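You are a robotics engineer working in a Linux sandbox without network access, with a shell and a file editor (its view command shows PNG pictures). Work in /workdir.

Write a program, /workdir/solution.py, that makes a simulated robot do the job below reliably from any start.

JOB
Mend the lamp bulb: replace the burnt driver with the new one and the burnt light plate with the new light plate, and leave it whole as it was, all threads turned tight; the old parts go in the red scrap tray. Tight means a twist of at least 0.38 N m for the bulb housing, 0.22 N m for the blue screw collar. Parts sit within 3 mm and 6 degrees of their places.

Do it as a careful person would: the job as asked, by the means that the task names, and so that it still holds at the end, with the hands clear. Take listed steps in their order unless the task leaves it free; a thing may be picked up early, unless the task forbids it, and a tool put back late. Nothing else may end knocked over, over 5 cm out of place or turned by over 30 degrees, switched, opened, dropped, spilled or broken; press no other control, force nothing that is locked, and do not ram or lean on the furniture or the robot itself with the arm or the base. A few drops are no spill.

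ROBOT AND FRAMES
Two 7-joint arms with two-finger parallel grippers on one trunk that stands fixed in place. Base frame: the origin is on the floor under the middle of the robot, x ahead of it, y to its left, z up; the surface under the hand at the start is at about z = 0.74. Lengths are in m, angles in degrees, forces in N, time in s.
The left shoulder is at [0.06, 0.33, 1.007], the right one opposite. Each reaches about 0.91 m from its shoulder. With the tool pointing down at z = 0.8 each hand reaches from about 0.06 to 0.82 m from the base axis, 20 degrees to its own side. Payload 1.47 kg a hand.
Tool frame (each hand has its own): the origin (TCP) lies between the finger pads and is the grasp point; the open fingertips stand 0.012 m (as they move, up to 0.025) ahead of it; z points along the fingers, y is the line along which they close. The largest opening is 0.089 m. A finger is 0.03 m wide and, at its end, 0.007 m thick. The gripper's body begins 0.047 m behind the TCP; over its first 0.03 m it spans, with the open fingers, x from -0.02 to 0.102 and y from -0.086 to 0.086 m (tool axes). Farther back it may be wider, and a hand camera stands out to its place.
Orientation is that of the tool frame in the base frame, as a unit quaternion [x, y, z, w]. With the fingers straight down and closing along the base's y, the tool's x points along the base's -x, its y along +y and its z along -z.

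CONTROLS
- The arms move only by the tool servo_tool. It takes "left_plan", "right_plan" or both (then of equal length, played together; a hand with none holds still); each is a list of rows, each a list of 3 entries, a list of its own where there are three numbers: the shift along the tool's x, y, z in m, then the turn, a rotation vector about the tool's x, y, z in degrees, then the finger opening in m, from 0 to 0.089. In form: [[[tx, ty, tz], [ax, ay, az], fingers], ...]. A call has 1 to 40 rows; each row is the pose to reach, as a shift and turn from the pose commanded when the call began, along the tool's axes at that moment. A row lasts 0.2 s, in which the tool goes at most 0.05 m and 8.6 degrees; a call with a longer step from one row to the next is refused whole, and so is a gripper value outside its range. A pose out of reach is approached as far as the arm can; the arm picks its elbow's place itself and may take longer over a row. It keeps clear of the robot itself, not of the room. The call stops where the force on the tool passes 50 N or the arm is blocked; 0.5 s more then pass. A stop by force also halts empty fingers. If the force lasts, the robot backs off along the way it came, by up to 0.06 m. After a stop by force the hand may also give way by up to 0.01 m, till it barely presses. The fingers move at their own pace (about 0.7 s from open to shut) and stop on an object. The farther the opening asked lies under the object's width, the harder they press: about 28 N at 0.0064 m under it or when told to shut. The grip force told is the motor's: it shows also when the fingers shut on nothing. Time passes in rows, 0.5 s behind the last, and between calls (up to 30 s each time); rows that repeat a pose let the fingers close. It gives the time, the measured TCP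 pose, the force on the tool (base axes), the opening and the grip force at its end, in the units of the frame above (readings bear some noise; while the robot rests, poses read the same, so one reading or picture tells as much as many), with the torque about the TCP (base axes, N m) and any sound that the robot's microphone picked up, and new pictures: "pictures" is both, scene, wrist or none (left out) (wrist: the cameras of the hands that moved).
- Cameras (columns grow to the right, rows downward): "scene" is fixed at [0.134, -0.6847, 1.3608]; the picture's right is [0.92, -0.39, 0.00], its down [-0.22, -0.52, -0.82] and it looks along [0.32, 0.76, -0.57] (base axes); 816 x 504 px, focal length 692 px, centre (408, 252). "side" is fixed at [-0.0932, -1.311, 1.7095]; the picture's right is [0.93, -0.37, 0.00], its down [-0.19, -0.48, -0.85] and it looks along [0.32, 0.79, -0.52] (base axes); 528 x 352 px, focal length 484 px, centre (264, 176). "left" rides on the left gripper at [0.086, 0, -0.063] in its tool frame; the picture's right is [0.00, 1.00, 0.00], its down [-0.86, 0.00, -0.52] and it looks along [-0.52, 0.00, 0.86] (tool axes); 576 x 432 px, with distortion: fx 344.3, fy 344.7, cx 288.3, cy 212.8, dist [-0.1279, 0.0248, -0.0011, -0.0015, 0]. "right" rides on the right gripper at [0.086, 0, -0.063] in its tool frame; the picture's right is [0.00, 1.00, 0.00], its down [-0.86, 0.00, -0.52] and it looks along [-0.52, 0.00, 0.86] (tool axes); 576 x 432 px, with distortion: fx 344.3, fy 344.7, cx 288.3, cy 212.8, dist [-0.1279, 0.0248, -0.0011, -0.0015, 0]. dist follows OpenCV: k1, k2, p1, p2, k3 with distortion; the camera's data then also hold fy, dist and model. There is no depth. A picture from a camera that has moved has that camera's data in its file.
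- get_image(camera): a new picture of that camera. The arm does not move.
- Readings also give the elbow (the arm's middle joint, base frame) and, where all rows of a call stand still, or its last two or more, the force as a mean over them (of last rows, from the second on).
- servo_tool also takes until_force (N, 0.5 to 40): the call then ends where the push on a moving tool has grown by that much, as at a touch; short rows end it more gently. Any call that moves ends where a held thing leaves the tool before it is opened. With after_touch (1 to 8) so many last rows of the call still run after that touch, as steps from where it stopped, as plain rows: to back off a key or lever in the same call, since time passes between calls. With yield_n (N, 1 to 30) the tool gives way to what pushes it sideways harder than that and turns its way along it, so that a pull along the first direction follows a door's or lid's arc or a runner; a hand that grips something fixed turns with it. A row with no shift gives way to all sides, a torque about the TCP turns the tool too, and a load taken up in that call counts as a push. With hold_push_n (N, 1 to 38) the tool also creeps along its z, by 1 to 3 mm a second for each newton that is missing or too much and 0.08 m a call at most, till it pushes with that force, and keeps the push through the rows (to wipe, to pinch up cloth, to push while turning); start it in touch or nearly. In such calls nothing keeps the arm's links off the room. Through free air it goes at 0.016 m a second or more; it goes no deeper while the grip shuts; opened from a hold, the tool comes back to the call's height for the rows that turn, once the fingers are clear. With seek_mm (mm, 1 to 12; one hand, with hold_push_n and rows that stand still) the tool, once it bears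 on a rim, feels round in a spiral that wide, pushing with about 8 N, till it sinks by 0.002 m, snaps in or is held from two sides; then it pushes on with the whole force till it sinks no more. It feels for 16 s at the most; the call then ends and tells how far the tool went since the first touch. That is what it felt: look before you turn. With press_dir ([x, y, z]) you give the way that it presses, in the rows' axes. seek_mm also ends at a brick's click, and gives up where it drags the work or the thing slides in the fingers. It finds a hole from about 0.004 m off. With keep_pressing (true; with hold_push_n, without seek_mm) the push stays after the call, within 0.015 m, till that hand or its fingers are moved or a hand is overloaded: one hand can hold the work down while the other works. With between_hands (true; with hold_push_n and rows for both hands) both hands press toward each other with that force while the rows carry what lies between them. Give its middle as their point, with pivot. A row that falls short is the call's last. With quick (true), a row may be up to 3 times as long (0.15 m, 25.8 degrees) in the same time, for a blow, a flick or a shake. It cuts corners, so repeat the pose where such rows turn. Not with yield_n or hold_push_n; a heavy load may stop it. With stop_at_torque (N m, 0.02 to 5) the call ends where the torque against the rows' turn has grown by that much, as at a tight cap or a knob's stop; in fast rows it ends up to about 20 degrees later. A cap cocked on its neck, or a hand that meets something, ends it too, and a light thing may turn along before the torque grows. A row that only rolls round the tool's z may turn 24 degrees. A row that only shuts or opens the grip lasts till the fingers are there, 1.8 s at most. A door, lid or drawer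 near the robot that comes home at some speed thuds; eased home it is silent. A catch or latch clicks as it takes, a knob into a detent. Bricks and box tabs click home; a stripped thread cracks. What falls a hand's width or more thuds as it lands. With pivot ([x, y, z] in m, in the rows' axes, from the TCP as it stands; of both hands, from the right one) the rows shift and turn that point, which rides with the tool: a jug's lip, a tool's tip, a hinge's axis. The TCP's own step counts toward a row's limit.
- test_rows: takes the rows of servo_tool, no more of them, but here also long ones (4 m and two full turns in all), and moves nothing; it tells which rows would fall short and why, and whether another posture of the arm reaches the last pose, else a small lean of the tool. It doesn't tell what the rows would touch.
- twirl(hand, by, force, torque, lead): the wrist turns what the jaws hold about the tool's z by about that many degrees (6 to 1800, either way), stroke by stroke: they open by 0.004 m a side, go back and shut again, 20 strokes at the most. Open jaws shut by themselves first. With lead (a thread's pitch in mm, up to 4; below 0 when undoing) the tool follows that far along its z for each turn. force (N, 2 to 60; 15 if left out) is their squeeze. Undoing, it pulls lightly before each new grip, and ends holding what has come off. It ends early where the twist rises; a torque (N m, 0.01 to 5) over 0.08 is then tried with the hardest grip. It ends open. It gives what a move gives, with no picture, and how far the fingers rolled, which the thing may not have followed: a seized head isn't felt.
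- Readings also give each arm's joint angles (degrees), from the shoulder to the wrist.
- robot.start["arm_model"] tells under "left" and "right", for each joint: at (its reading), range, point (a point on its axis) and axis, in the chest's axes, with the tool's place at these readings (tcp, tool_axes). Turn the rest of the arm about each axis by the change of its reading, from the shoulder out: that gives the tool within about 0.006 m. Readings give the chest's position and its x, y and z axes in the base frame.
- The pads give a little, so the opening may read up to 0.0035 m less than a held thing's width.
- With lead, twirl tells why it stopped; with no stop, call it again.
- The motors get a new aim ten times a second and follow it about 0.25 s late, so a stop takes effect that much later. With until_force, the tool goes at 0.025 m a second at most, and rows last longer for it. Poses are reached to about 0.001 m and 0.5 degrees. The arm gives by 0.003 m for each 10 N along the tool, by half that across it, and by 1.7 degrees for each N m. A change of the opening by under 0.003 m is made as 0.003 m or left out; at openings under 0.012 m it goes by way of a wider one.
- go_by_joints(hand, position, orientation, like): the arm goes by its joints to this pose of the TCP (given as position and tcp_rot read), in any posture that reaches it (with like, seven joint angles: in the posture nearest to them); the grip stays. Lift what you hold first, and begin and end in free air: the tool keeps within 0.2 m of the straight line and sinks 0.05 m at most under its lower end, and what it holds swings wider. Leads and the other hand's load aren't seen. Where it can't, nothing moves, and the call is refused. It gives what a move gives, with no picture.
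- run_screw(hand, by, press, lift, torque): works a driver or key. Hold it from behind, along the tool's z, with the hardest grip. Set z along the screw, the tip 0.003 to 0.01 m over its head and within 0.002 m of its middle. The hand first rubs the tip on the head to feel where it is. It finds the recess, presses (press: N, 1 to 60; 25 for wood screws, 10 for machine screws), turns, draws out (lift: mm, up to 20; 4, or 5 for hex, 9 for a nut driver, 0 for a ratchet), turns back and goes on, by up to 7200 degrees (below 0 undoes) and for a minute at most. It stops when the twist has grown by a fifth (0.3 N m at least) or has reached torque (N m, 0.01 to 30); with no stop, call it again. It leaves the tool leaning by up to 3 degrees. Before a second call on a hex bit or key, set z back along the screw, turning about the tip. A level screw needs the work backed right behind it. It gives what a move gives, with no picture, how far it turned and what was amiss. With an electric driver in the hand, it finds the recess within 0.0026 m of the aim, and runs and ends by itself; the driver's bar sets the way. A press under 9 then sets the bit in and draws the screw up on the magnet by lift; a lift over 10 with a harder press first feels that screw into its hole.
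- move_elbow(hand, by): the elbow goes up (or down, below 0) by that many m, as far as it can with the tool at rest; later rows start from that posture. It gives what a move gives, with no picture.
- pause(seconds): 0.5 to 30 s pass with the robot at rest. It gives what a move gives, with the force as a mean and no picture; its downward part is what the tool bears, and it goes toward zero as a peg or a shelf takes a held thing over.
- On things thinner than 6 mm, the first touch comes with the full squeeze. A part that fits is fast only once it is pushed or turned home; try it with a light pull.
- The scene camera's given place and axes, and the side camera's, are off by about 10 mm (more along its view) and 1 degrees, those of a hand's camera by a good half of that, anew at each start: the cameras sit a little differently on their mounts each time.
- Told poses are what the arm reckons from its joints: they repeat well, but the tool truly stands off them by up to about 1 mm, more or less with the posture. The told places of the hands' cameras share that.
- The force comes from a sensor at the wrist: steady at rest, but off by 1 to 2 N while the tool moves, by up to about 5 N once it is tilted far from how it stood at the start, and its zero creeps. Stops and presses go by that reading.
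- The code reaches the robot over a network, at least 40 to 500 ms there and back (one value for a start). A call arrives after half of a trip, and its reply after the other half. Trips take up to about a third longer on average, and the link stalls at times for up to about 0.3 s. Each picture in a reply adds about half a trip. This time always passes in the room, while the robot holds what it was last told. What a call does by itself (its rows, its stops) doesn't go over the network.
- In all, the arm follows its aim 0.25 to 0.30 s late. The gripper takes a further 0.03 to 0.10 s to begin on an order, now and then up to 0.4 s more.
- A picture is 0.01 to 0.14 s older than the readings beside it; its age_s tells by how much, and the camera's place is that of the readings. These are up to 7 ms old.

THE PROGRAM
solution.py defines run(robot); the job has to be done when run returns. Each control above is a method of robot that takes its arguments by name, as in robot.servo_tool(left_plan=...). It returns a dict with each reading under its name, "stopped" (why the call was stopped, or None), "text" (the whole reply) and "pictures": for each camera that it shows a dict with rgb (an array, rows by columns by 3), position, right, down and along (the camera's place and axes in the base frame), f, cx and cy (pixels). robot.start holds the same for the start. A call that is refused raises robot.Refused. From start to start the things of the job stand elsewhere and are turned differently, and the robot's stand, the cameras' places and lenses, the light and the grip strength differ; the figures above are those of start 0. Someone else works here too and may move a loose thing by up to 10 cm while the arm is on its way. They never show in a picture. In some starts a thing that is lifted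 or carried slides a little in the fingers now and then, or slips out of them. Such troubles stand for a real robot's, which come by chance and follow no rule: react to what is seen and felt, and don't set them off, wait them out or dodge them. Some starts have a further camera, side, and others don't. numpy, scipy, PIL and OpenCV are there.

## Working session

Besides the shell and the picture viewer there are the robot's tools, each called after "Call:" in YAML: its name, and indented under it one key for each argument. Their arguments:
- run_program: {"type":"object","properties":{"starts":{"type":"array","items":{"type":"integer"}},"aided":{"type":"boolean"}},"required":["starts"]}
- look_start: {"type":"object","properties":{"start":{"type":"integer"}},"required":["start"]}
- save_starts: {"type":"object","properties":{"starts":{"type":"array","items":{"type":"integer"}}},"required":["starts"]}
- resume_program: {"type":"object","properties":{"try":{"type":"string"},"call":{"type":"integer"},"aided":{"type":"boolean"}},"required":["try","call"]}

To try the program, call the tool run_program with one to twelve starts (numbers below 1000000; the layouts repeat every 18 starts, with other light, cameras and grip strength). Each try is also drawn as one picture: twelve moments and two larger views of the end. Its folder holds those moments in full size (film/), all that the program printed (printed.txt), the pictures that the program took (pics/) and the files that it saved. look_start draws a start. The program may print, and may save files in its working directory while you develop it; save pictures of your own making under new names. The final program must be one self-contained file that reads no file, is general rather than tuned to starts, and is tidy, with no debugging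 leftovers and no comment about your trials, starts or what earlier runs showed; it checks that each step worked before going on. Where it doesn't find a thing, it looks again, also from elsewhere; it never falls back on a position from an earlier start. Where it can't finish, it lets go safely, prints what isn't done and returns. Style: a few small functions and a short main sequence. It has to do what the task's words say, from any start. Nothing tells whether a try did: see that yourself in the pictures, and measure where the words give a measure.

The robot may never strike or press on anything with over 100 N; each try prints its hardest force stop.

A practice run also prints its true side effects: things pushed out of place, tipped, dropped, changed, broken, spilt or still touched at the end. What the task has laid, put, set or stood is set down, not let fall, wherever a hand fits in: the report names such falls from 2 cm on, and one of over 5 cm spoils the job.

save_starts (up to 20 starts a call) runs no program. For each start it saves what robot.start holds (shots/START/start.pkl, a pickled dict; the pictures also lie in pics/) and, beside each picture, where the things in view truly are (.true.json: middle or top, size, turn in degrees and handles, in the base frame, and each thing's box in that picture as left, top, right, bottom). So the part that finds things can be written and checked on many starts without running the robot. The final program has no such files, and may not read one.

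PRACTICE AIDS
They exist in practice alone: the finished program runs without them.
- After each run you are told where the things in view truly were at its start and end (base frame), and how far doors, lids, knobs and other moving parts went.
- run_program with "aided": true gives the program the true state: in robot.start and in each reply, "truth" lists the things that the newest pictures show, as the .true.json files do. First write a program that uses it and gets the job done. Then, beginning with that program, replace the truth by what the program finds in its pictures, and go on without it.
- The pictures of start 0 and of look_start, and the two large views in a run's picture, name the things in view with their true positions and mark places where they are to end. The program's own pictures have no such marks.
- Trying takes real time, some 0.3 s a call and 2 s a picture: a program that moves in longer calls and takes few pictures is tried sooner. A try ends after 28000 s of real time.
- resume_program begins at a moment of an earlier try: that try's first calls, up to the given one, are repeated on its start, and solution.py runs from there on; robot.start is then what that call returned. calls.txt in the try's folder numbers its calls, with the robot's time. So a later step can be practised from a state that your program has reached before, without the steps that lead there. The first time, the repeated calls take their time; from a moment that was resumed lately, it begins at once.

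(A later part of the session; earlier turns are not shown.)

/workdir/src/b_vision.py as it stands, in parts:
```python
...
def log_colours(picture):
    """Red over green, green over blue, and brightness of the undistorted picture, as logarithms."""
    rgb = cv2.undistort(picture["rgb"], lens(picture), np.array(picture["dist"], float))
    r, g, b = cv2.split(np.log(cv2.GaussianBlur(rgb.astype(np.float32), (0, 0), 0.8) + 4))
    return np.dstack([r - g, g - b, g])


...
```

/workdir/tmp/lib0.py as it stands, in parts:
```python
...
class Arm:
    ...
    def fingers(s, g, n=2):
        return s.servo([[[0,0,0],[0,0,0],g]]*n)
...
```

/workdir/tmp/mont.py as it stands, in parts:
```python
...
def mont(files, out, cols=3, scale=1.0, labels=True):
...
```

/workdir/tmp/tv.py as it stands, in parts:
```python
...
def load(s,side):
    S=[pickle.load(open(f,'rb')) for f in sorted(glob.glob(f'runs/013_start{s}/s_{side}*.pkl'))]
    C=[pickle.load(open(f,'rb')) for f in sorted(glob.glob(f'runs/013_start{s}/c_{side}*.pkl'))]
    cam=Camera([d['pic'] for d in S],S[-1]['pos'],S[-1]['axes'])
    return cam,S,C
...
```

```bash
cd /workdir; ls; ls tmp src runs; cat src/a_head.py
```

```text
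pics
runs
shots
solution.py
src
start0
tmp
runs:
002_start0
003_start0
004_start0
005_start0
006_start0
007_start0
008_start0
009_start0
010_start0
011_start0
012_start0
012_start4
012_start5
012_start8
013_start0
013_start4
013_start5
013_start8

src:
a_head.py
b_vision.py

tmp:
a.png
b.png
cal.pkl
cal.py
cal2.py
col.py
core0.py
e1.py
e10.py
e2.py
e3.py
e4.py
e5.py
e6.py
e7.py
e8.py
e9.py
lib0.py
mont.py
show.py
tv.py
vis0.py
"""Mend the lamp bulb: strip it down, swap driver and light plate, and build it up again."""
from dataclasses import dataclass, replace
from itertools import product

import cv2
import numpy as np
from scipy.optimize import least_squares
from scipy.spatial.transform import Rotation

TABLE = 0.74
OPEN = 0.089
UP = np.array([0.0, 0.0, 1.0])
WOOD, PALE, BLUE, GREEN, YELLOW, RED, DARK, HIDDEN = range(1, 9)


class Failed(Exception):
    """A step did not work out."""


def turn(axis, degrees):
    return Rotation.from_euler(axis, degrees, degrees=True).as_matrix()


def bearing(vector):
    return np.degrees(np.arctan2(vector[1], vector[0]))


def gap(a, b):
    return np.linalg.norm(np.asarray(a)[..., :2] - np.asarray(b)[..., :2], axis=-1)


# ---------------------------------------------------------------- the things

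def box(colour, xs, ys, zs):
    return colour, np.array(list(product(xs, ys, zs))) / 1000


def drum(colour, *rings):
    """A convex body of revolution, from (height, radius) pairs in mm."""
    angles = np.linspace(0, 2 * np.pi, 24, endpoint=False)
    return colour, np.array([(r * np.cos(a), r * np.sin(a), z) for z, r in rings for a in angles]) / 1000


@dataclass(eq=False)
class Thing:
    name: str
    shape: list             # convex coloured pieces, upright, with the foot at the origin
    key: int                # the colour that gives it away
    width: float = 0.0      # between the fingers
    hold: float = 0.0       # the TCP's height over its foot in the grip
    seat: float = 0.0       # its foot's height over the table in the bulb
    round: bool = True

    @property
    def points(self):
        return np.concatenate([points for _, points in self.shape])


def driver_shape(board, coils, foot):
    return [box(board, (5.2, 7), (-9, 9), (0, 50)), box(board, (-7, 5.2), (-8.5, 8.5), (36, 50)),
            box(coils, (-2.5, 5.2), (-7.5, 7.5), (11, 34)), box(foot, (-5, 5.2), (-7, 7), (0, 11))]


def plate_shape(disc):
    return [drum(disc, (0, 23), (2, 23)), drum(PALE, (2, 7), (14, 7))]


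DIFFUSER = Thing("diffuser", [drum(PALE, (0, 28.5), (36, 28.5), (44, 26), (48, 19))], PALE, 0.057, 0.029, 0.113)
COLLAR = Thing("collar", [drum(BLUE, (0, 29.3), (27, 29.3)), drum(BLUE, (27, 24), (33, 24))], BLUE, 0.0585, 0.026, 0.086)
CUP = Thing("cooling cup", [drum(HIDDEN, (4, 24.4), (17, 24.4)), drum(PALE, (17, 24.4))], PALE, 0.0487, 0.029, 0.090)
NEW_PLATE = Thing("new light plate", plate_shape(PALE), PALE, 0.014, 0.029, 0.107)
OLD_PLATE = Thing("burnt light plate", plate_shape(DARK), DARK, 0.014, 0.029, 0.107)
NEW_DRIVER = Thing("new driver", driver_shape(GREEN, BLUE, YELLOW), GREEN, 0.014, 0.061, 0.052, round=False)
OLD_DRIVER = Thing("burnt driver", driver_shape(DARK, DARK, DARK), DARK, 0.014, 0.061, 0.052, round=False)
TRAY = Thing("scrap tray", [box(RED, (-73, 73), (-58, 58), (0, 28))], RED, round=False)
BULB = Thing("bulb", [drum(HIDDEN, (20, 18), (50, 16), (76, 26), (86, 26)), drum(BLUE, (86, 29.3), (113, 29.3)),
                      drum(PALE, (113, 28.5), (149, 28.5), (157, 26), (161, 19))], BLUE)
BASE = Thing("base", [box(DARK, (-50, 50), (-50, 50), (0, 18)), drum(HIDDEN, (18, 27), (161, 31))], DARK, round=False)


@dataclass
class Pose:
    """Where a thing rests: the point under its middle, its heading, and how it has tipped over."""
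    at: np.ndarray
    yaw: float = 0.0
    tip: float = 0.0
    roll: float = 0.0
    score: float = 0.0

    def place(self, thing):
        axes = turn("z", self.yaw) @ turn("y", -self.tip) @ turn("z", self.roll)
        points = thing.points @ axes.T
        middle = axes[:, 2] * thing.points[:, 2].max() / 2
        shift = self.at - [middle[0], middle[1], points[:, 2].min() if self.tip else 0]
        return [(colour, piece @ axes.T + shift) for colour, piece in thing.shape]
```

```bash
cd /workdir; cat src/b_vision.py; cat tmp/core0.py
```

```text
# ---------------------------------------------------------------- seeing

def lens(picture):
    return np.array([[picture["f"], 0, picture["cx"]], [0, picture["fy"], picture["cy"]], [0, 0, 1]])


def log_colours(picture):
    """Red over green, green over blue, and brightness of the undistorted picture, as logarithms."""
    rgb = cv2.undistort(picture["rgb"], lens(picture), np.array(picture["dist"], float))
    r, g, b = cv2.split(np.log(cv2.GaussianBlur(rgb.astype(np.float32), (0, 0), 0.8) + 4))
    return np.dstack([r - g, g - b, g])


class Camera:
    """A hand camera: colours are judged against the table, and its mount against the fingertips."""

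    TIPS = np.array([[0.0104, -0.0509, 0.0125], [0.0104, 0.0509, 0.0125]])

    def __init__(self, pictures, tcp, axes):
        """From pictures of the table with open fingers, the last one taken at this tool pose."""
        colours = np.array([log_colours(picture) for picture in pictures])
        a, b, v = np.moveaxis(colours, -1, 0)
        self.wood = np.median(colours[(abs(a - 0.2) < 0.2) & (abs(b - 0.4) < 0.22) & (v > 4)], axis=0)
        dark = np.max(v - np.median(v, axis=(1, 2), keepdims=True), axis=0) < -0.35
        dark[:len(dark) // 2] = False
        blobs, stats = cv2.connectedComponentsWithStats(dark.astype(np.uint8))[1:3]
        fingers = sorted(1 + np.argsort(stats[1:, cv2.CC_STAT_AREA])[-2:], key=lambda k: stats[k, 0])
        self.fingers = cv2.dilate(np.isin(blobs, fingers).astype(np.uint8), np.ones((7, 7))) > 0
        seen = []
        for k in fingers:
            pixels = np.argwhere(blobs == k)[:, ::-1]
            seen.append(pixels[pixels[:, 1] < pixels[:, 1].min() + 10].mean(axis=0))

        def misfit(error):
            self.error = error
            return (View(self, pictures[-1], None).project(tcp + self.TIPS @ axes.T) - seen).ravel()
        self.error = least_squares(misfit, np.zeros(4), x_scale=1e-3).x

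    def view(self, picture):
        a, b, v = cv2.split(log_colours(picture) - self.wood)
        tests = {HIDDEN: self.fingers,
                 RED: (a > 0.3) & (b < 0.1),
                 GREEN: (a < -0.33) & (b > -0.15) & (v > -1.5),
                 BLUE: (a < -0.22) & (b < -0.33) & (v > -1.5),
                 YELLOW: (b > 0.17) & (a < 0.3 * b),
                 PALE: (b < -0.1) & (a < -0.03) & (v > -0.6),
                 WOOD: (abs(a) < 0.05) & (abs(b) < 0.1) & (v > -0.7)}
        return View(self, picture, np.select(list(tests.values()), list(tests), DARK).astype(np.uint8))


class View:
    """A picture sorted into colours, with its camera's corrected pose."""

    def __init__(self, camera, picture, colours):
        axes = np.array([picture["right"], picture["down"], picture["along"]])
        self.eye = picture["position"] + camera.error[:3] @ axes
        self.matrix = lens(picture) @ turn("z", -np.degrees(camera.error[3])) @ axes
        self.colours = colours

    def project(self, points):
        q = (points - self.eye) @ self.matrix.T
        return q[..., :2] / np.maximum(q[..., 2:], 0.01)

    def on_level(self, pixel, z):
        ray = np.linalg.solve(self.matrix, [*pixel, 1])
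        return self.eye + ray * (z - self.eye[2]) / min(ray[2], -0.01)

    def sample(self, points):
        u, v = np.moveaxis(self.project(points).astype(np.float32), -1, 0)
        return cv2.remap(self.colours, u, v, cv2.INTER_NEAREST, borderValue=HIDDEN)

    def overlay(self, pieces):
        """The pieces as they would show, and the colours seen there, with a margin all round."""
        outlines = [(colour, self.project(points), np.linalg.norm(points.mean(axis=0) - self.eye))
                    for colour, points in pieces]
        pixels = np.concatenate([outline for _, outline, _ in outlines]).clip(-200, 800)
        low, high = pixels.min(axis=0).astype(int) - 6, pixels.max(axis=0).astype(int) + 7
        seen = cv2.warpAffine(self.colours, np.c_[np.eye(2), -low], tuple(high - low),
                              flags=cv2.INTER_NEAREST, borderValue=HIDDEN)
        drawn = np.zeros_like(seen)
        for colour, outline, _ in sorted(outlines, key=lambda item: -item[2]):
            cv2.fillConvexPoly(drawn, cv2.convexHull(((outline - low) * 16).astype(np.int32)), colour, shift=4)
        return drawn, seen

    def match(self, pieces):
        """Up to 1: the share of the shape that shows its colours, less what spills over its outline."""
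        drawn, seen = self.overlay(pieces)
        inside = (drawn > 0) & (drawn != HIDDEN)
        rim = cv2.dilate(drawn, np.ones((9, 9))).astype(bool) & (drawn == 0)
        spill = rim & np.isin(seen, [colour for colour, _ in pieces if colour != HIDDEN])
        visible = max((inside & (seen != HIDDEN)).sum(), 0.8 * inside.sum(), 1)
        return ((inside & (seen == drawn)).sum() - spill.sum()) / visible


def refine(views, thing, pose, step=0.004, finest=0.0002):
    """Shift and turn a pose until the thing's shape fits the views best."""
    def rated(trial):
        pieces = trial.place(thing)
        return replace(trial, score=np.mean([view.match(pieces) for view in views]))
    moves = [(1, 0, 0), (0, 1, 0)] + [(0, 0, 1)] * bool(pose.tip or not thing.round)
    pose = rated(pose)
    while step >= finest:
        best = max((rated(replace(pose, at=pose.at + [s * x, s * y, 0], yaw=pose.yaw + 3000 * s * a))
                    for x, y, a in moves for s in (step, -step)), key=lambda trial: trial.score)
        if best.score > pose.score:
            pose = best
        else:
            step /= 2
    return pose


def sightings(view, thing, level=TABLE):
    """Rough places of the blobs that have the thing's key colour and about its size."""
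    mask = cv2.morphologyEx((view.colours == thing.key).astype(np.uint8), cv2.MORPH_CLOSE, np.ones((5, 5)))
    stats, middles = cv2.connectedComponentsWithStats(mask)[2:]
    height = np.concatenate([points for colour, points in thing.shape if colour == thing.key])[:, 2].mean()
    for area, middle in zip(stats[1:, cv2.CC_STAT_AREA], middles[1:]):
        at = view.on_level(middle, level + height) - height * UP
        if area > 25 and gap(at, view.eye) < 0.8:
            expected = (view.overlay(Pose(at).place(thing))[0] == thing.key).sum()
            if 0.25 * expected < area < 4 * expected:
                yield at


def fit(views, thing, at):
    """The best fitting pose near a rough place, upright or tipped over."""
    yaws = range(0, 360, 30)
    trials = [Pose(at, yaw) for yaw in ([0] if thing.round else yaws)]
    if thing in (NEW_DRIVER, OLD_DRIVER):
        trials += [Pose(at, yaw, 90, roll) for yaw in yaws for roll in (0, 90, 180, 270)]
    trials = sorted((refine(views, thing, trial, 0.004, 0.004) for trial in trials), key=lambda trial: -trial.score)
    return max((refine(views, thing, trial, 0.002) for trial in trials[:6]), key=lambda trial: trial.score)


import pickle
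import cv2
import numpy as np
from scipy.spatial.transform import Rotation

def turn(axis, degrees):
    return Rotation.from_euler(axis, degrees, degrees=True).as_matrix()

def tool_axes(yaw, lean=0.0):
    return turn("z", yaw) @ turn("y", -lean) @ np.diag([-1.0, 1.0, -1.0])

def bearing(v):
    return np.degrees(np.arctan2(v[1], v[0]))

class Arm:
    def __init__(self, robot, side):
        self.robot, self.side, self.state = robot, side, robot.start
        self.sign = 1 if side == "left" else -1
        self.shoulder = np.array([0.06, 0.33 * self.sign])
        self.grip = 0.089
    def read(self, name): return np.array(self.state[f"{self.side}_{name}"])
    @property
    def pos(self): return self.read("position")
    @property
    def axes(self): return Rotation.from_quat(self.read("tcp_rot")).as_matrix()
    def azimuth(self, p): return bearing(np.array(p[:2]) - self.shoulder)
    @property
    def yaw(self):
        yaw = bearing(self.axes[:, 1]) - 90
        rough = self.azimuth(self.pos) + 180 + self.sign * self.read("joint angles")[6]
        return yaw + 360 * round((rough - yaw) / 360)
    @property
    def lean(self):
        return np.degrees(np.arctan2(self.axes[2, 0], -self.axes[2, 2]))
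    def play(self, rows, **options):
        self.state = self.robot.servo_tool(**{self.side + "_plan": [[list(map(float, s)), list(map(float, t)), self.grip] for s, t in rows]}, **options)
        return self.state["stopped"]
    def go(self, p, yaw=None, lean=0.0, step=0.03, **options):
        start = np.r_[self.pos, self.yaw, self.lean]
        end = np.r_[p, self.yaw if yaw is None else self.azimuth(p) + (yaw - self.azimuth(p)) % 360, lean]
        count = int(max(np.linalg.norm((end - start)[:3]) / step, np.linalg.norm((end - start)[3:]) / 7.5)) + 1
        poses = np.linspace(start, end, count + 1)[1:]
        for part in np.array_split(poses, -(-count // 22)):
            rows = [(self.axes.T @ (q[:3] - self.pos), Rotation.from_matrix(self.axes.T @ tool_axes(*q[3:])).as_rotvec(degrees=True)) for q in part]
            if self.play(rows + rows[-1:], **options): return self.state["stopped"]
    def snap(self, name):
        r = self.robot.get_image(camera=self.side)
        pickle.dump(dict(pic=r['pictures'][self.side], truth=r.get('truth'), pos=self.pos, axes=self.axes, opening=self.read('opening')), open(name+'.pkl','wb'))
    def show(self, tag=''):
        extra=[l[:150] for l in self.state['text'].split('\n') if not l.startswith(('left_','right_','chest','time_s','left joints','right joints'))]
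        print(tag, self.side, self.pos, '%.0f'%self.yaw, self.read('joint angles').round(), self.read('elbow').round(2), extra or '', file=open('log.txt','a'))
```

```bash
cd /workdir; cat tmp/tv.py; cat tmp/cal2.py; cat tmp/e10.py; cat tmp/show.py tmp/mont.py
```

```text
import sys,glob,pickle,time
exec(open('src/a_head.py').read()+open('src/b_vision.py').read())
PAL=np.array([[0,0,0],[90,150,190],[255,255,255],[255,80,0],[0,200,0],[0,255,255],[0,0,255],[30,30,30],[120,0,120]],np.uint8)
NAMES={'bulb':'bulb housing','base':'bulb housing','scrap tray':'red scrap tray','diffuser':'white diffuser','collar':'blue screw collar'}
def load(s,side):
    S=[pickle.load(open(f,'rb')) for f in sorted(glob.glob(f'runs/013_start{s}/s_{side}*.pkl'))]
    C=[pickle.load(open(f,'rb')) for f in sorted(glob.glob(f'runs/013_start{s}/c_{side}*.pkl'))]
    cam=Camera([d['pic'] for d in S],S[-1]['pos'],S[-1]['axes'])
    return cam,S,C
if __name__=='__main__':
  for s in (0,4,5,8):
    for side in ('left','right')[:1+(s==5)]:
        cam,S,C=load(s,side); print(s,side,(cam.error*1e3).round(1))
        tr={t['name']:t for d in S+C for t in d['truth']}
        for th in (BULB,TRAY,NEW_DRIVER,NEW_PLATE):
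            t=tr.get(NAMES.get(th.name,th.name)) or tr['bulb scrap']; c=np.array(t.get('centre',t.get('top'))); out=[]; t0=time.time()
            for d in S+[None]+C[:4]:
                if d is None: out.append('||'); continue
                v=cam.view(d['pic'])
                for at in sightings(v,th):
                    p=fit([v],th,at)
                    if p.score>0.4: out.append('%.2f(%.0f,%.0f%s)'%(p.score,*((p.at-c)[:2]*1e3),'' if th.round else ' y%.0f t%d'%((p.yaw-t['yaw']-90*(th is NEW_DRIVER)+180)%360-180,p.tip)))
            print('  ',th.name[-6:],*out,'%.1fs'%(time.time()-t0))
from cal import *
out=pickle.load(open('tmp/cal.pkl','rb'))
def tips(pics):
    g=np.max([cv2.GaussianBlur(p['rgb'],(0,0),1).max(2)/np.median(p['rgb'].max(2)) for p in pics],0)
    g=cv2.resize(g,None,fx=4,fy=4)
    res=[]
    H,W=g.shape
    for side in (0,1):
        m=(g<0.68)&((np.arange(W)>W/2)==side)&(np.arange(H)>H/2)[:,None]
        lab=cv2.connectedComponents(m.astype(np.uint8))[1]
        v,x=np.nonzero(lab==np.bincount(lab[lab>0]).argmax())
        m=v<v.min()+40
        res.append([(x[m].mean()-1.5)/4,(v[m].mean()-1.5)/4])
    return np.array(res)
Mt=np.array([[0,1,0],[-0.8563,0,-0.5165],[-0.5165,0,0.8563]]); Pt=np.array([0.086,0,-0.0635])
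data=[]
for (s,side),x in out.items():
    ds=[pickle.load(open(f,'rb')) for f in sorted(glob.glob(f'runs/013_start{s}/s_{side}*.pkl'))]
    t=tips([d['pic'] for d in ds]); 
    pic=dict(ds[0]['pic'],position=Pt,right=Mt[0],down=Mt[1],along=Mt[2])
    data.append((pic,x[:6],t))
def P(z): return np.array([[z[0],-z[1],z[2]],[z[0],z[1],z[2]]])
r=least_squares(lambda z:np.concatenate([(proj(p,P(z),c)-t).ravel() for p,c,t in data]),[0.01,0.047,0.012])
print(r.x,r.fun.reshape(-1,4).round(1))
for p,c,t in data:
    f=least_squares(lambda d:(proj(p,P(r.x),np.r_[d,0,0,0])-t).ravel(),np.zeros(3),x_scale=1e-3)
    errs=[]
    for X in ([0,0,0.06],[0,0,0.1],[0,0,0.35]):
        X=np.array([X],float); uv=proj(p,X,c)
        e=least_squares(lambda d:(proj(p,X+[d[0],d[1],0],np.r_[f.x,0,0,0])-uv).ravel(),np.zeros(2),x_scale=1e-3).x
        errs.append((e*1e3).round(1))
    print((f.x*1e3).round(1),f.fun.round(1),errs)
def run(robot):
    L,R=Arm(robot,'left'),Arm(robot,'right')
    B=[t for t in robot.start['truth'] if t['name']=='white diffuser'][0]['centre']
    def home(a):
        p=[0.29,0.56*a.sign,1.1]; a.go(p, a.azimuth(p)+180-a.sign*120); a.show('home')
    for a in (R,L):
        a.go([*a.pos[:2],1.12],a.azimuth(a.pos)+60); home(a)
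        a.state=robot.move_elbow(hand=a.side,by=0.2); a.show('elbow')
    for a in (R,L):
        for k,(x,y,yaw) in enumerate([(0.25,0.25,10),(0.27,0.05,-10),(0.5,0.2,10)]):
            a.go([x,y*a.sign,1.15],yaw*a.sign); a.show('survey'); a.snap(f's_{a.side}{k}')
        az=a.azimuth(B)
        far=np.linalg.norm(np.array(B[:2])-a.shoulder)>0.66
        if not far:
            for k,(rel,z,d) in enumerate([(50,0.96,0.0),(130,0.96,0.03),(210,0.96,0.0),(300,0.96,0.04),(300,1.03,0.0),(180,0.95,-0.04),(70,1.03,0.03)][::a.sign]):
                p=np.array([B[0],B[1],z])-d*turn('z',az+rel)[:,0]
                a.go(p,az+rel); a.snap(f'c_{a.side}{k}')
            a.show('cal')
        a.go([*a.pos[:2]*0.9,1.1]); home(a)
import sys,glob,os; sys.path.insert(0,'/workdir/tmp')
from mont import *
d=sys.argv[1]
if d=='last': d=sorted(glob.glob('/workdir/runs/*'))[-1]
else: d=glob.glob('/workdir/runs/'+d+'*')[0]
sel=sys.argv[2]; cols=int(sys.argv[3]); sc=float(sys.argv[4])
fs=[f for f in sorted(glob.glob(d+'/pics/*.png'),key=lambda f:int(os.path.basename(f).split('_')[0])) if '/000_' not in f]
print(d,len(fs))
fs=eval('fs['+sel+']') if ':' in sel else [fs[int(i)] for i in sel.split(',')]
ims=[]
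for f in fs:
    im=cv2.imread(f)
    if 'scene' in f or 'side' in f: im=cv2.resize(im,(576,356))
    else: im=im[::-1,::-1].copy()
    cv2.putText(im,os.path.basename(f),(3,425),0,0.6,(0,255,255),2); ims.append(im)
mont(ims,'/workdir/tmp/a.png',cols,sc)
import sys, cv2, numpy as np
def mont(files, out, cols=3, scale=1.0, labels=True):
    ims=[]
    for f in files:
        im=cv2.imread(f) if isinstance(f,str) else f
        if im is None: continue
        im=cv2.resize(im,None,fx=scale,fy=scale,interpolation=cv2.INTER_AREA if scale<1 else cv2.INTER_CUBIC)
        if labels and isinstance(f,str): cv2.putText(im,f[-34:],(3,14),0,0.45,(0,255,255),1)
        ims.append(im)
    h=max(i.shape[0] for i in ims); w=max(i.shape[1] for i in ims)
    rows=(len(ims)+cols-1)//cols
    M=np.zeros((rows*h,cols*w,3),np.uint8)
    for k,i in enumerate(ims):
        M[k//cols*h:k//cols*h+i.shape[0],k%cols*w:k%cols*w+i.shape[1]]=i
    cv2.imwrite(out,M)
if __name__=='__main__':
    mont(sys.argv[4:],sys.argv[1],int(sys.argv[2]),float(sys.argv[3]))
```

View /workdir/start0/pics/000_scene.png

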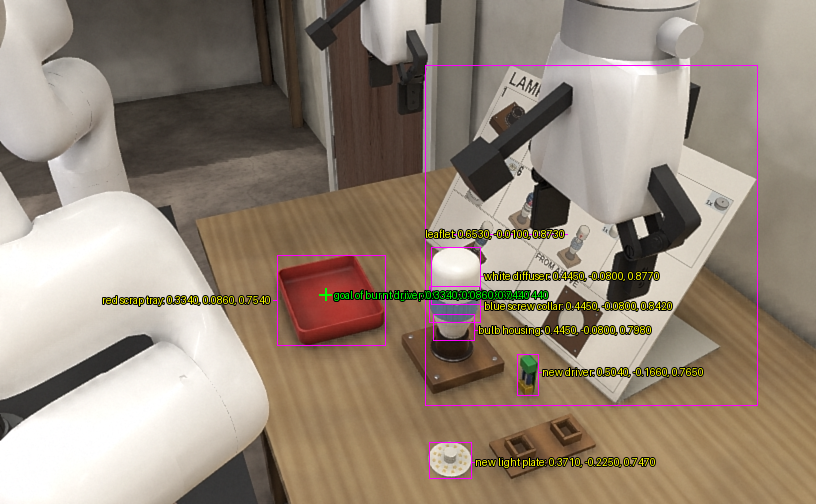

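```bash
cd /workdir; ls shots/0 shots/0/pics; python3 - <<'E'
import json,glob,numpy as np
for s in range(18):
    T={}
    for f in glob.glob(f'shots/{s}/pics/*.true.json'):
        d=json.load(open(f))
        d=d if isinstance(d,list) else d.get('things',d)
        for t in d: T[t['name']]=t
    if s==0:
        for t in T.values(): print(t)
    def c(n):
        t=T.get(n)
        if not t: return '-'
        p=t.get('centre',t.get('top'))
        return '(%.3f %.3f %.3f y%.0f)'%(*p,t.get('yaw',0))
    print(s,'B',c('white diffuser'),'T',c('red scrap tray'),'D',c('new driver'),'P',c('new light plate'),'L',c('leaflet'))
E
```

```text
shots/0:
pics
start.pkl

shots/0/pics:
000_left.json
000_left.png
000_left.true.json
000_right.json
000_right.png
000_right.true.json
000_scene.json
000_scene.png
000_scene.true.json
000_side.json
000_side.png
000_side.true.json
{'name': 'new driver', 'centre': [0.504, -0.166, 0.765], 'size': [0.018, 0.014, 0.05], 'yaw': -88.0, 'tilt': 0, 'foot_top_z': [0.74, 0.79]}
{'name': 'new light plate', 'centre': [0.371, -0.225, 0.747], 'size': [0.047, 0.045, 0.014], 'yaw': -137.0, 'tilt': 0, 'foot_top_z': [0.74, 0.754]}
{'name': 'bulb housing', 'centre': [0.445, -0.08, 0.798], 'size': [0.052, 0.052, 0.072], 'yaw': -90.0, 'tilt': 0, 'foot_top_z': [0.762, 0.834], 'box': [63, 101, 102, 147]}
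{'name': 'blue screw collar', 'centre': [0.445, -0.08, 0.842], 'size': [0.059, 0.058, 0.033], 'yaw': -90.0, 'tilt': 0, 'foot_top_z': [0.826, 0.859], 'box': [19, 100, 97, 179]}
{'name': 'white diffuser', 'centre': [0.445, -0.08, 0.877], 'size': [0.058, 0.057, 0.048], 'yaw': -90.0, 'tilt': 0, 'foot_top_z': [0.853, 0.901], 'box': [-20, 110, 80, 203]}
{'name': 'bulb scrap', 'top': [0.334, 0.086, 0.744], 'size': [0.144, 0.114], 'yaw': -93.0}
{'name': 'red scrap tray', 'centre': [0.334, 0.086, 0.754], 'size': [0.15, 0.12, 0.028], 'yaw': -93.0, 'tilt': 0, 'foot_top_z': [0.74, 0.768], 'box': [160, -29, 345, 61]}
{'name': 'leaflet', 'centre': [0.653, -0.01, 0.873], 'size': [0.42, 0.193, 0.265], 'yaw': -81.0, 'tilt': 0, 'foot_top_z': [0.74, 1.005], 'box': [-20, 178, 405, 451]}
0 B (0.445 -0.080 0.877 y-90) T (0.334 0.086 0.754 y-93) D (0.504 -0.166 0.765 y-88) P (0.371 -0.225 0.747 y-137) L (0.653 -0.010 0.873 y-81)
1 B (0.645 0.070 0.877 y-90) T (0.524 0.248 0.754 y-112) D (0.467 0.024 0.765 y-158) P (0.669 -0.201 0.747 y-87) L -
2 B (0.545 -0.030 0.877 y-90) T (0.608 0.239 0.754 y-91) D (0.440 -0.205 0.765 y116) P (0.614 -0.293 0.747 y22) L -
3 B (0.495 -0.030 0.877 y-90) T (0.491 0.236 0.754 y-103) D (0.563 -0.116 0.765 y44) P (0.419 -0.155 0.747 y141) L -
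4 B (0.645 0.070 0.877 y-90) T (0.559 0.242 0.754 y-88) D (0.637 -0.210 0.765 y44) P (0.761 0.078 0.747 y148) L -
5 B (0.445 -0.030 0.877 y-90) T (0.486 0.259 0.754 y-57) D (0.389 -0.235 0.747 y-71) P (0.494 0.057 0.747 y-33) L (0.702 -0.024 0.873 y-93)
6 B (0.645 0.070 0.877 y-90) T (0.722 0.222 0.754 y-54) D (0.547 -0.110 0.765 y-117) P (0.523 -0.179 0.747 y-50) L -
7 B (0.545 -0.080 0.877 y-90) T (0.422 0.136 0.754 y-111) D (0.642 -0.153 0.765 y-9) P (0.478 -0.284 0.747 y-4) L -
8 B (0.595 0.020 0.877 y-90) T - D (0.504 -0.033 0.765 y89) P (0.578 -0.236 0.747 y73) L -
9 B (0.545 -0.080 0.877 y-90) T (0.521 0.152 0.754 y-114) D (0.516 0.019 0.765 y122) P (0.416 -0.130 0.747 y-22) L -
10 B (0.495 -0.030 0.877 y-90) T (0.477 0.146 0.754 y-59) D (0.299 -0.183 0.765 y-92) P (0.571 -0.301 0.747 y133) L -
11 B (0.495 -0.080 0.877 y-90) T (0.406 0.096 0.754 y-106) D (0.557 0.035 0.765 y39) P (0.353 -0.132 0.747 y174) L (0.701 0.014 0.873 y-88)
12 B (0.445 -0.030 0.877 y-90) T (0.392 0.153 0.754 y-86) D (0.544 -0.133 0.765 y-42) P (0.269 -0.012 0.747 y59) L (0.693 0.035 0.873 y-94)
13 B (0.645 0.070 0.877 y-90) T (0.591 0.253 0.754 y-98) D (0.651 -0.206 0.765 y15) P (0.484 -0.098 0.747 y83) L -
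14 B (0.445 -0.130 0.877 y-90) T (0.337 0.074 0.754 y-104) D (0.347 -0.255 0.765 y48) P (0.435 -0.233 0.747 y66) L (0.636 -0.042 0.873 y-103)
15 B (0.445 -0.030 0.877 y-90) T (0.448 0.171 0.754 y-69) D (0.457 -0.138 0.765 y78) P (0.357 -0.161 0.747 y-146) L (0.706 0.104 0.873 y-98)
16 B (0.495 -0.080 0.877 y-90) T (0.406 0.173 0.754 y-95) D (0.565 -0.186 0.765 y180) P (0.344 -0.201 0.747 y-1) L (0.728 -0.012 0.873 y-85)
17 B (0.495 -0.080 0.877 y-90) T (0.470 0.195 0.754 y-52) D (0.343 -0.203 0.765 y-123) P (0.547 0.031 0.747 y160) L (0.783 -0.166 0.873 y-93)
```

```bash
cd /workdir; cat > tmp/t1.py <<'E'
import sys; sys.path.insert(0,'tmp')
from tv import *
from mont import mont
ims=[]
for s,side in ((8,'left'),(0,'left')):
    cam,S,C=load(s,side)
    for d in S: ims.append(d['pic']['rgb'][...,::-1].copy())
    v=np.array([log_colours(d['pic'])[...,2] for d in S])
    m=np.max(v-np.median(v,axis=(1,2),keepdims=True),axis=0)
    g=np.clip(200+m*150,0,255).astype(np.uint8); g=np.dstack([g,g,np.where(m<-0.35,255,g)])
    ims.append(g)
mont(ims,'tmp/a.png',4,0.7)
E
python3 tmp/t1.py
```

```text
(no output)
```

View /workdir/tmp/a.png

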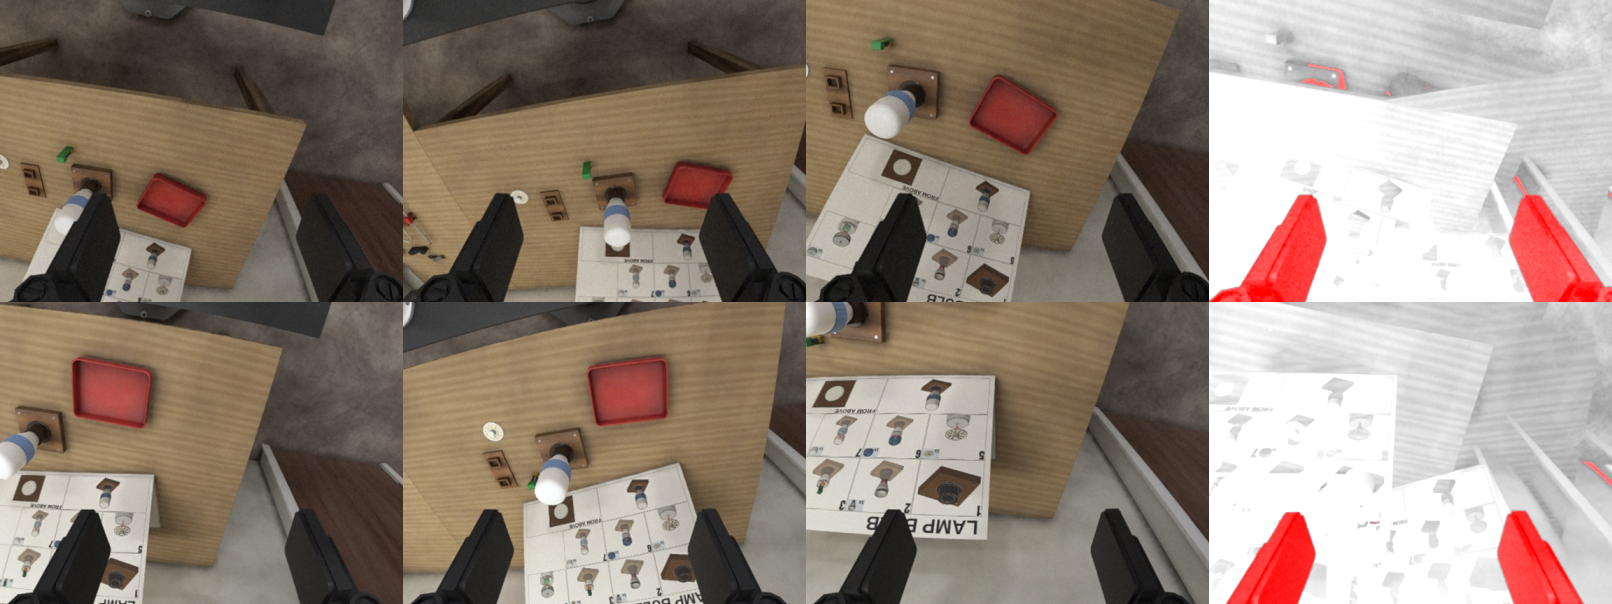

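```bash
cd /workdir; cat tmp/cal.py | head -40; cat > tmp/t1.py <<'E'
import sys; sys.path.insert(0,'tmp')
from tv import *
from mont import mont
ims=[]
for s in (0,4,5,8):
  for side in ('left','right'):
    cam,S,C=load(s,side)
    col=np.array([log_colours(d['pic']) for d in S])-cam.wood
    a,b,v=np.moveaxis(col,-1,0)
    wood=(abs(a)<0.05)&(abs(b)<0.1)&(v>-0.7)
    m=np.max(v,axis=0)
    fing=cv2.erode(cam.fingers.astype(np.uint8),np.ones((15,15)))>0
    print(s,side,cam.wood.round(2),[round(float(np.median(v[k][wood[k]])),2) for k in range(3)],np.percentile(m[fing],[5,50,95,99.5]).round(2))
    g=np.clip(200+m*120,0,255).astype(np.uint8); g=np.dstack([g,g,np.where(m<-0.7,255,g)])
    ims.append(g[200:])
mont(ims,'tmp/a.png',2,1)
E
python3 tmp/t1.py
```

```text
import sys,glob,pickle,numpy as np,cv2
from scipy.optimize import least_squares
from scipy.spatial.transform import Rotation as Rot
from scipy import ndimage as ndi
sys.path.insert(0,'tmp'); from mont import mont
def proj(pic,P,c=np.zeros(6)):
    M=np.array([pic['right'],pic['down'],pic['along']])
    q=((P-pic['position'])@M.T-c[:3])@Rot.from_rotvec(c[3:]).as_matrix()
    K=np.array([[pic['f'],0,pic['cx']],[0,pic['fy'],pic['cy']],[0,0,1]])
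    return cv2.projectPoints(q.reshape(-1,1,3),np.zeros(3),np.zeros(3),K,np.array(pic['dist']))[0][:,0]
def calib(ds,B):
    S=np.array([[.04,.04,0],[.04,-.04,0],[-.04,.04,0],[-.04,-.04,0]])
    obs=[]
    for d in ds:
        pic=d['pic']; im=pic['rgb'].astype(float)
        b=im[...,2]; g=ndi.gaussian_filter(b,1.5)-ndi.gaussian_filter(b,6)
        uv=proj(pic,S+[B[0],B[1],0.7595])
        for k,(u,v) in enumerate(uv):
            if not(25<u<550 and 25<v<405): continue
            u0,v0=int(u)-18,int(v)-18; w=g[v0:v0+37,u0:u0+37]
            j,i=np.unravel_index(w.argmax(),w.shape); j+=v0;i+=u0
            W=b[j-7:j+8,i-7:i+8]; 
            if W.shape!=(15,15): continue
            bg=np.median(W); m=W>(bg+W[7,7])/2
            l,_=ndi.label(m); m=l==l[7,7]
            if m[0].any() or m[-1].any() or m[:,0].any() or m[:,-1].any() or W[7,7]<bg+15 or m.sum()<8: continue
            cy,cx=ndi.center_of_mass(np.where(ndi.binary_dilation(m),np.clip((W-bg)/(W[7,7]-bg),0,.8),0))
            obs.append((pic,k,[i-7+cx,j-7+cy]))
    def res(x):
        P=S*x[9]/.04+x[6:9]
        return np.concatenate([proj(p,P[k][None],x[:6])[0]-o for p,k,o in obs]+[[(x[8]-.7595)*2e3]])
    r=least_squares(res,[0]*6+[B[0],B[1],.7595,.04],loss='soft_l1',f_scale=0.7,x_scale=1e-3)
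    return r.x,np.median(abs(r.fun)),len(obs)
if __name__=='__main__':
    out={}; crops=[]
    for s in (0,4,5,8):
        for side in ('left','right'):
            ds=[pickle.load(open(f,'rb')) for f in sorted(glob.glob(f'runs/013_start{s}/c_{side}*.pkl'))]
            if not ds: continue
            B=[t for t in ds[0]['truth'] if t['name']=='white diffuser'][0]['centre']
0 left [0.17 0.28 4.83] [0.02, 0.05, -0.08] [-1.34 -1.07 -0.88 -0.78]
0 right [0.19 0.31 4.87] [0.11, -0.05, -0.01] [-1.48 -1.14 -1.06 -0.97]
4 left [0.12 0.26 4.92] [-0.02, 0.02, 0.02] [-1.56 -1.16 -1.   -0.94]
4 right [0.2  0.31 4.88] [0.12, -0.08, -0.0] [-1.49 -1.25 -1.13 -1.03]
5 left [0.16 0.3  4.93] [0.02, 0.07, -0.13] [-1.36 -1.1  -0.98 -0.84]
5 right [0.19 0.3  4.93] [0.05, -0.04, 0.0] [-1.77 -1.19 -1.04 -0.99]
8 left [0.18 0.3  4.72] [0.04, 0.07, -0.08] [-1.57 -1.12 -0.99 -0.9 ]
8 right [0.17 0.29 4.93] [0.1, -0.04, -0.02] [-1.44 -1.19 -1.06 -0.97]
```

View /workdir/tmp/a.png

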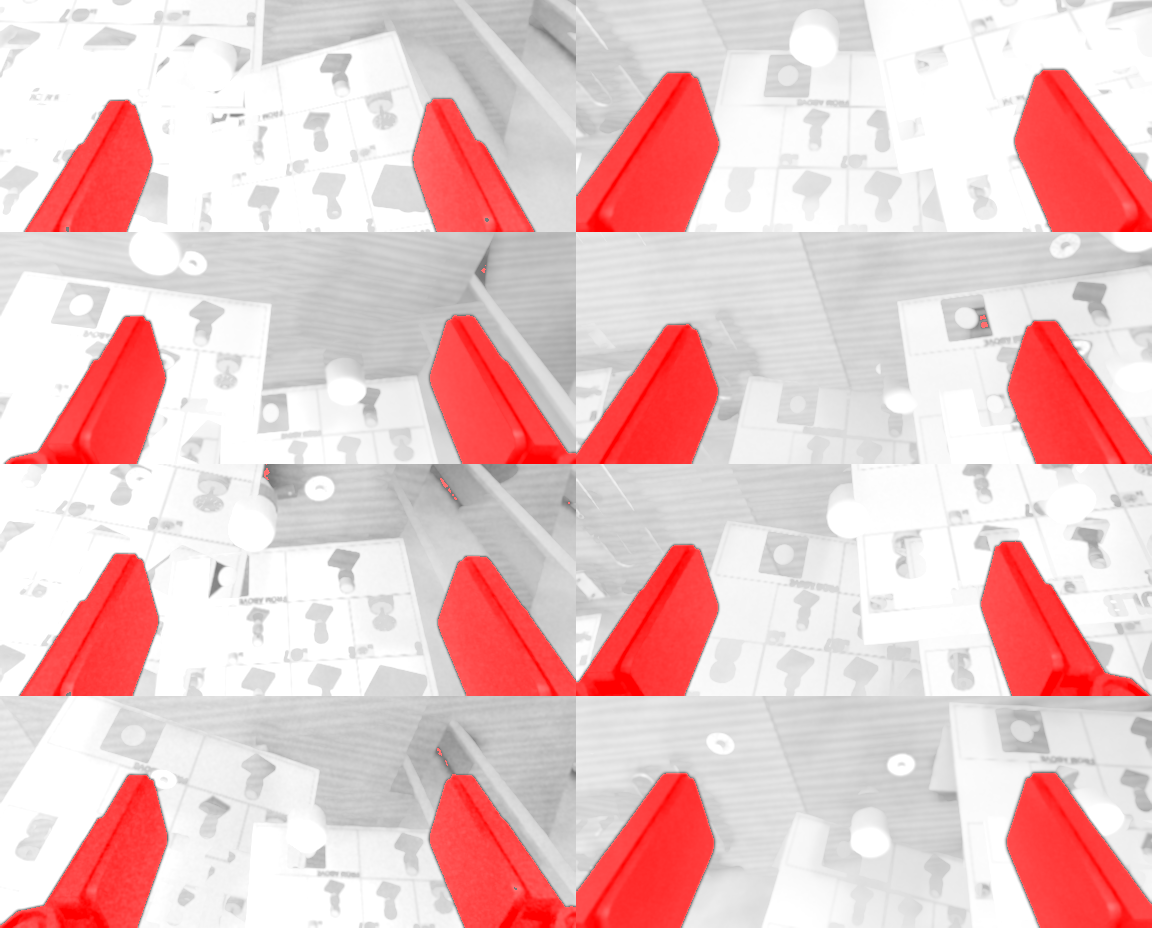

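```bash
cd /workdir; for r in 003 004 005 006 007 008 009 010 011; do echo $r $(ls runs/${r}_start0/pics/*.png | xargs -n1 basename | tr '\n' ' '); done
```

```text
003 000_left.png 000_right.png 000_scene.png 000_side.png 004_right.png 006_right.png 012_right.png 031_scene.png 040_right.png 041_scene.png 043_right.png 046_right.png
004 048_right.png 058_right.png 070_right.png 083_right.png 095_right.png 107_right.png 113_right.png 122_right.png 124_right.png 126_right.png 130_right.png 132_right.png 140_right.png 142_right.png
005 121_right.png 125_right.png 133_right.png 135_right.png 138_right.png 141_right.png 143_right.png 152_right.png 154_right.png
006 155_right.png 159_right.png 163_right.png 171_right.png 178_right.png 183_right.png 187_right.png 191_right.png 196_right.png
007 203_right.png 213_right.png 223_right.png 227_right.png 232_right.png 234_right.png 238_right.png 240_right.png 242_right.png 248_right.png
008 244_right.png 257_right.png 268_right.png 279_right.png 290_right.png 331_right.png
009 270_right.png 282_right.png 284_right.png 295_right.png 319_right.png
010 364_right.png
011 347_right.png 358_right.png 361_right.png
```

```bash
cd /workdir; python3 - <<'E'
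import sys,glob,cv2,os; sys.path.insert(0,'tmp')
from mont import mont
fs=sorted(glob.glob('runs/006_start0/pics/*.png'))+sorted(glob.glob('runs/007_start0/pics/*.png'))[:7]
ims=[]
for f in fs:
    im=cv2.imread(f)[::-1,::-1].copy(); cv2.putText(im,f[5:8]+'/'+os.path.basename(f),(3,425),0,0.6,(0,255,255),2); ims.append(im)
mont(ims,'tmp/a.png',4,0.8)
E
```

```text
(no output)
```

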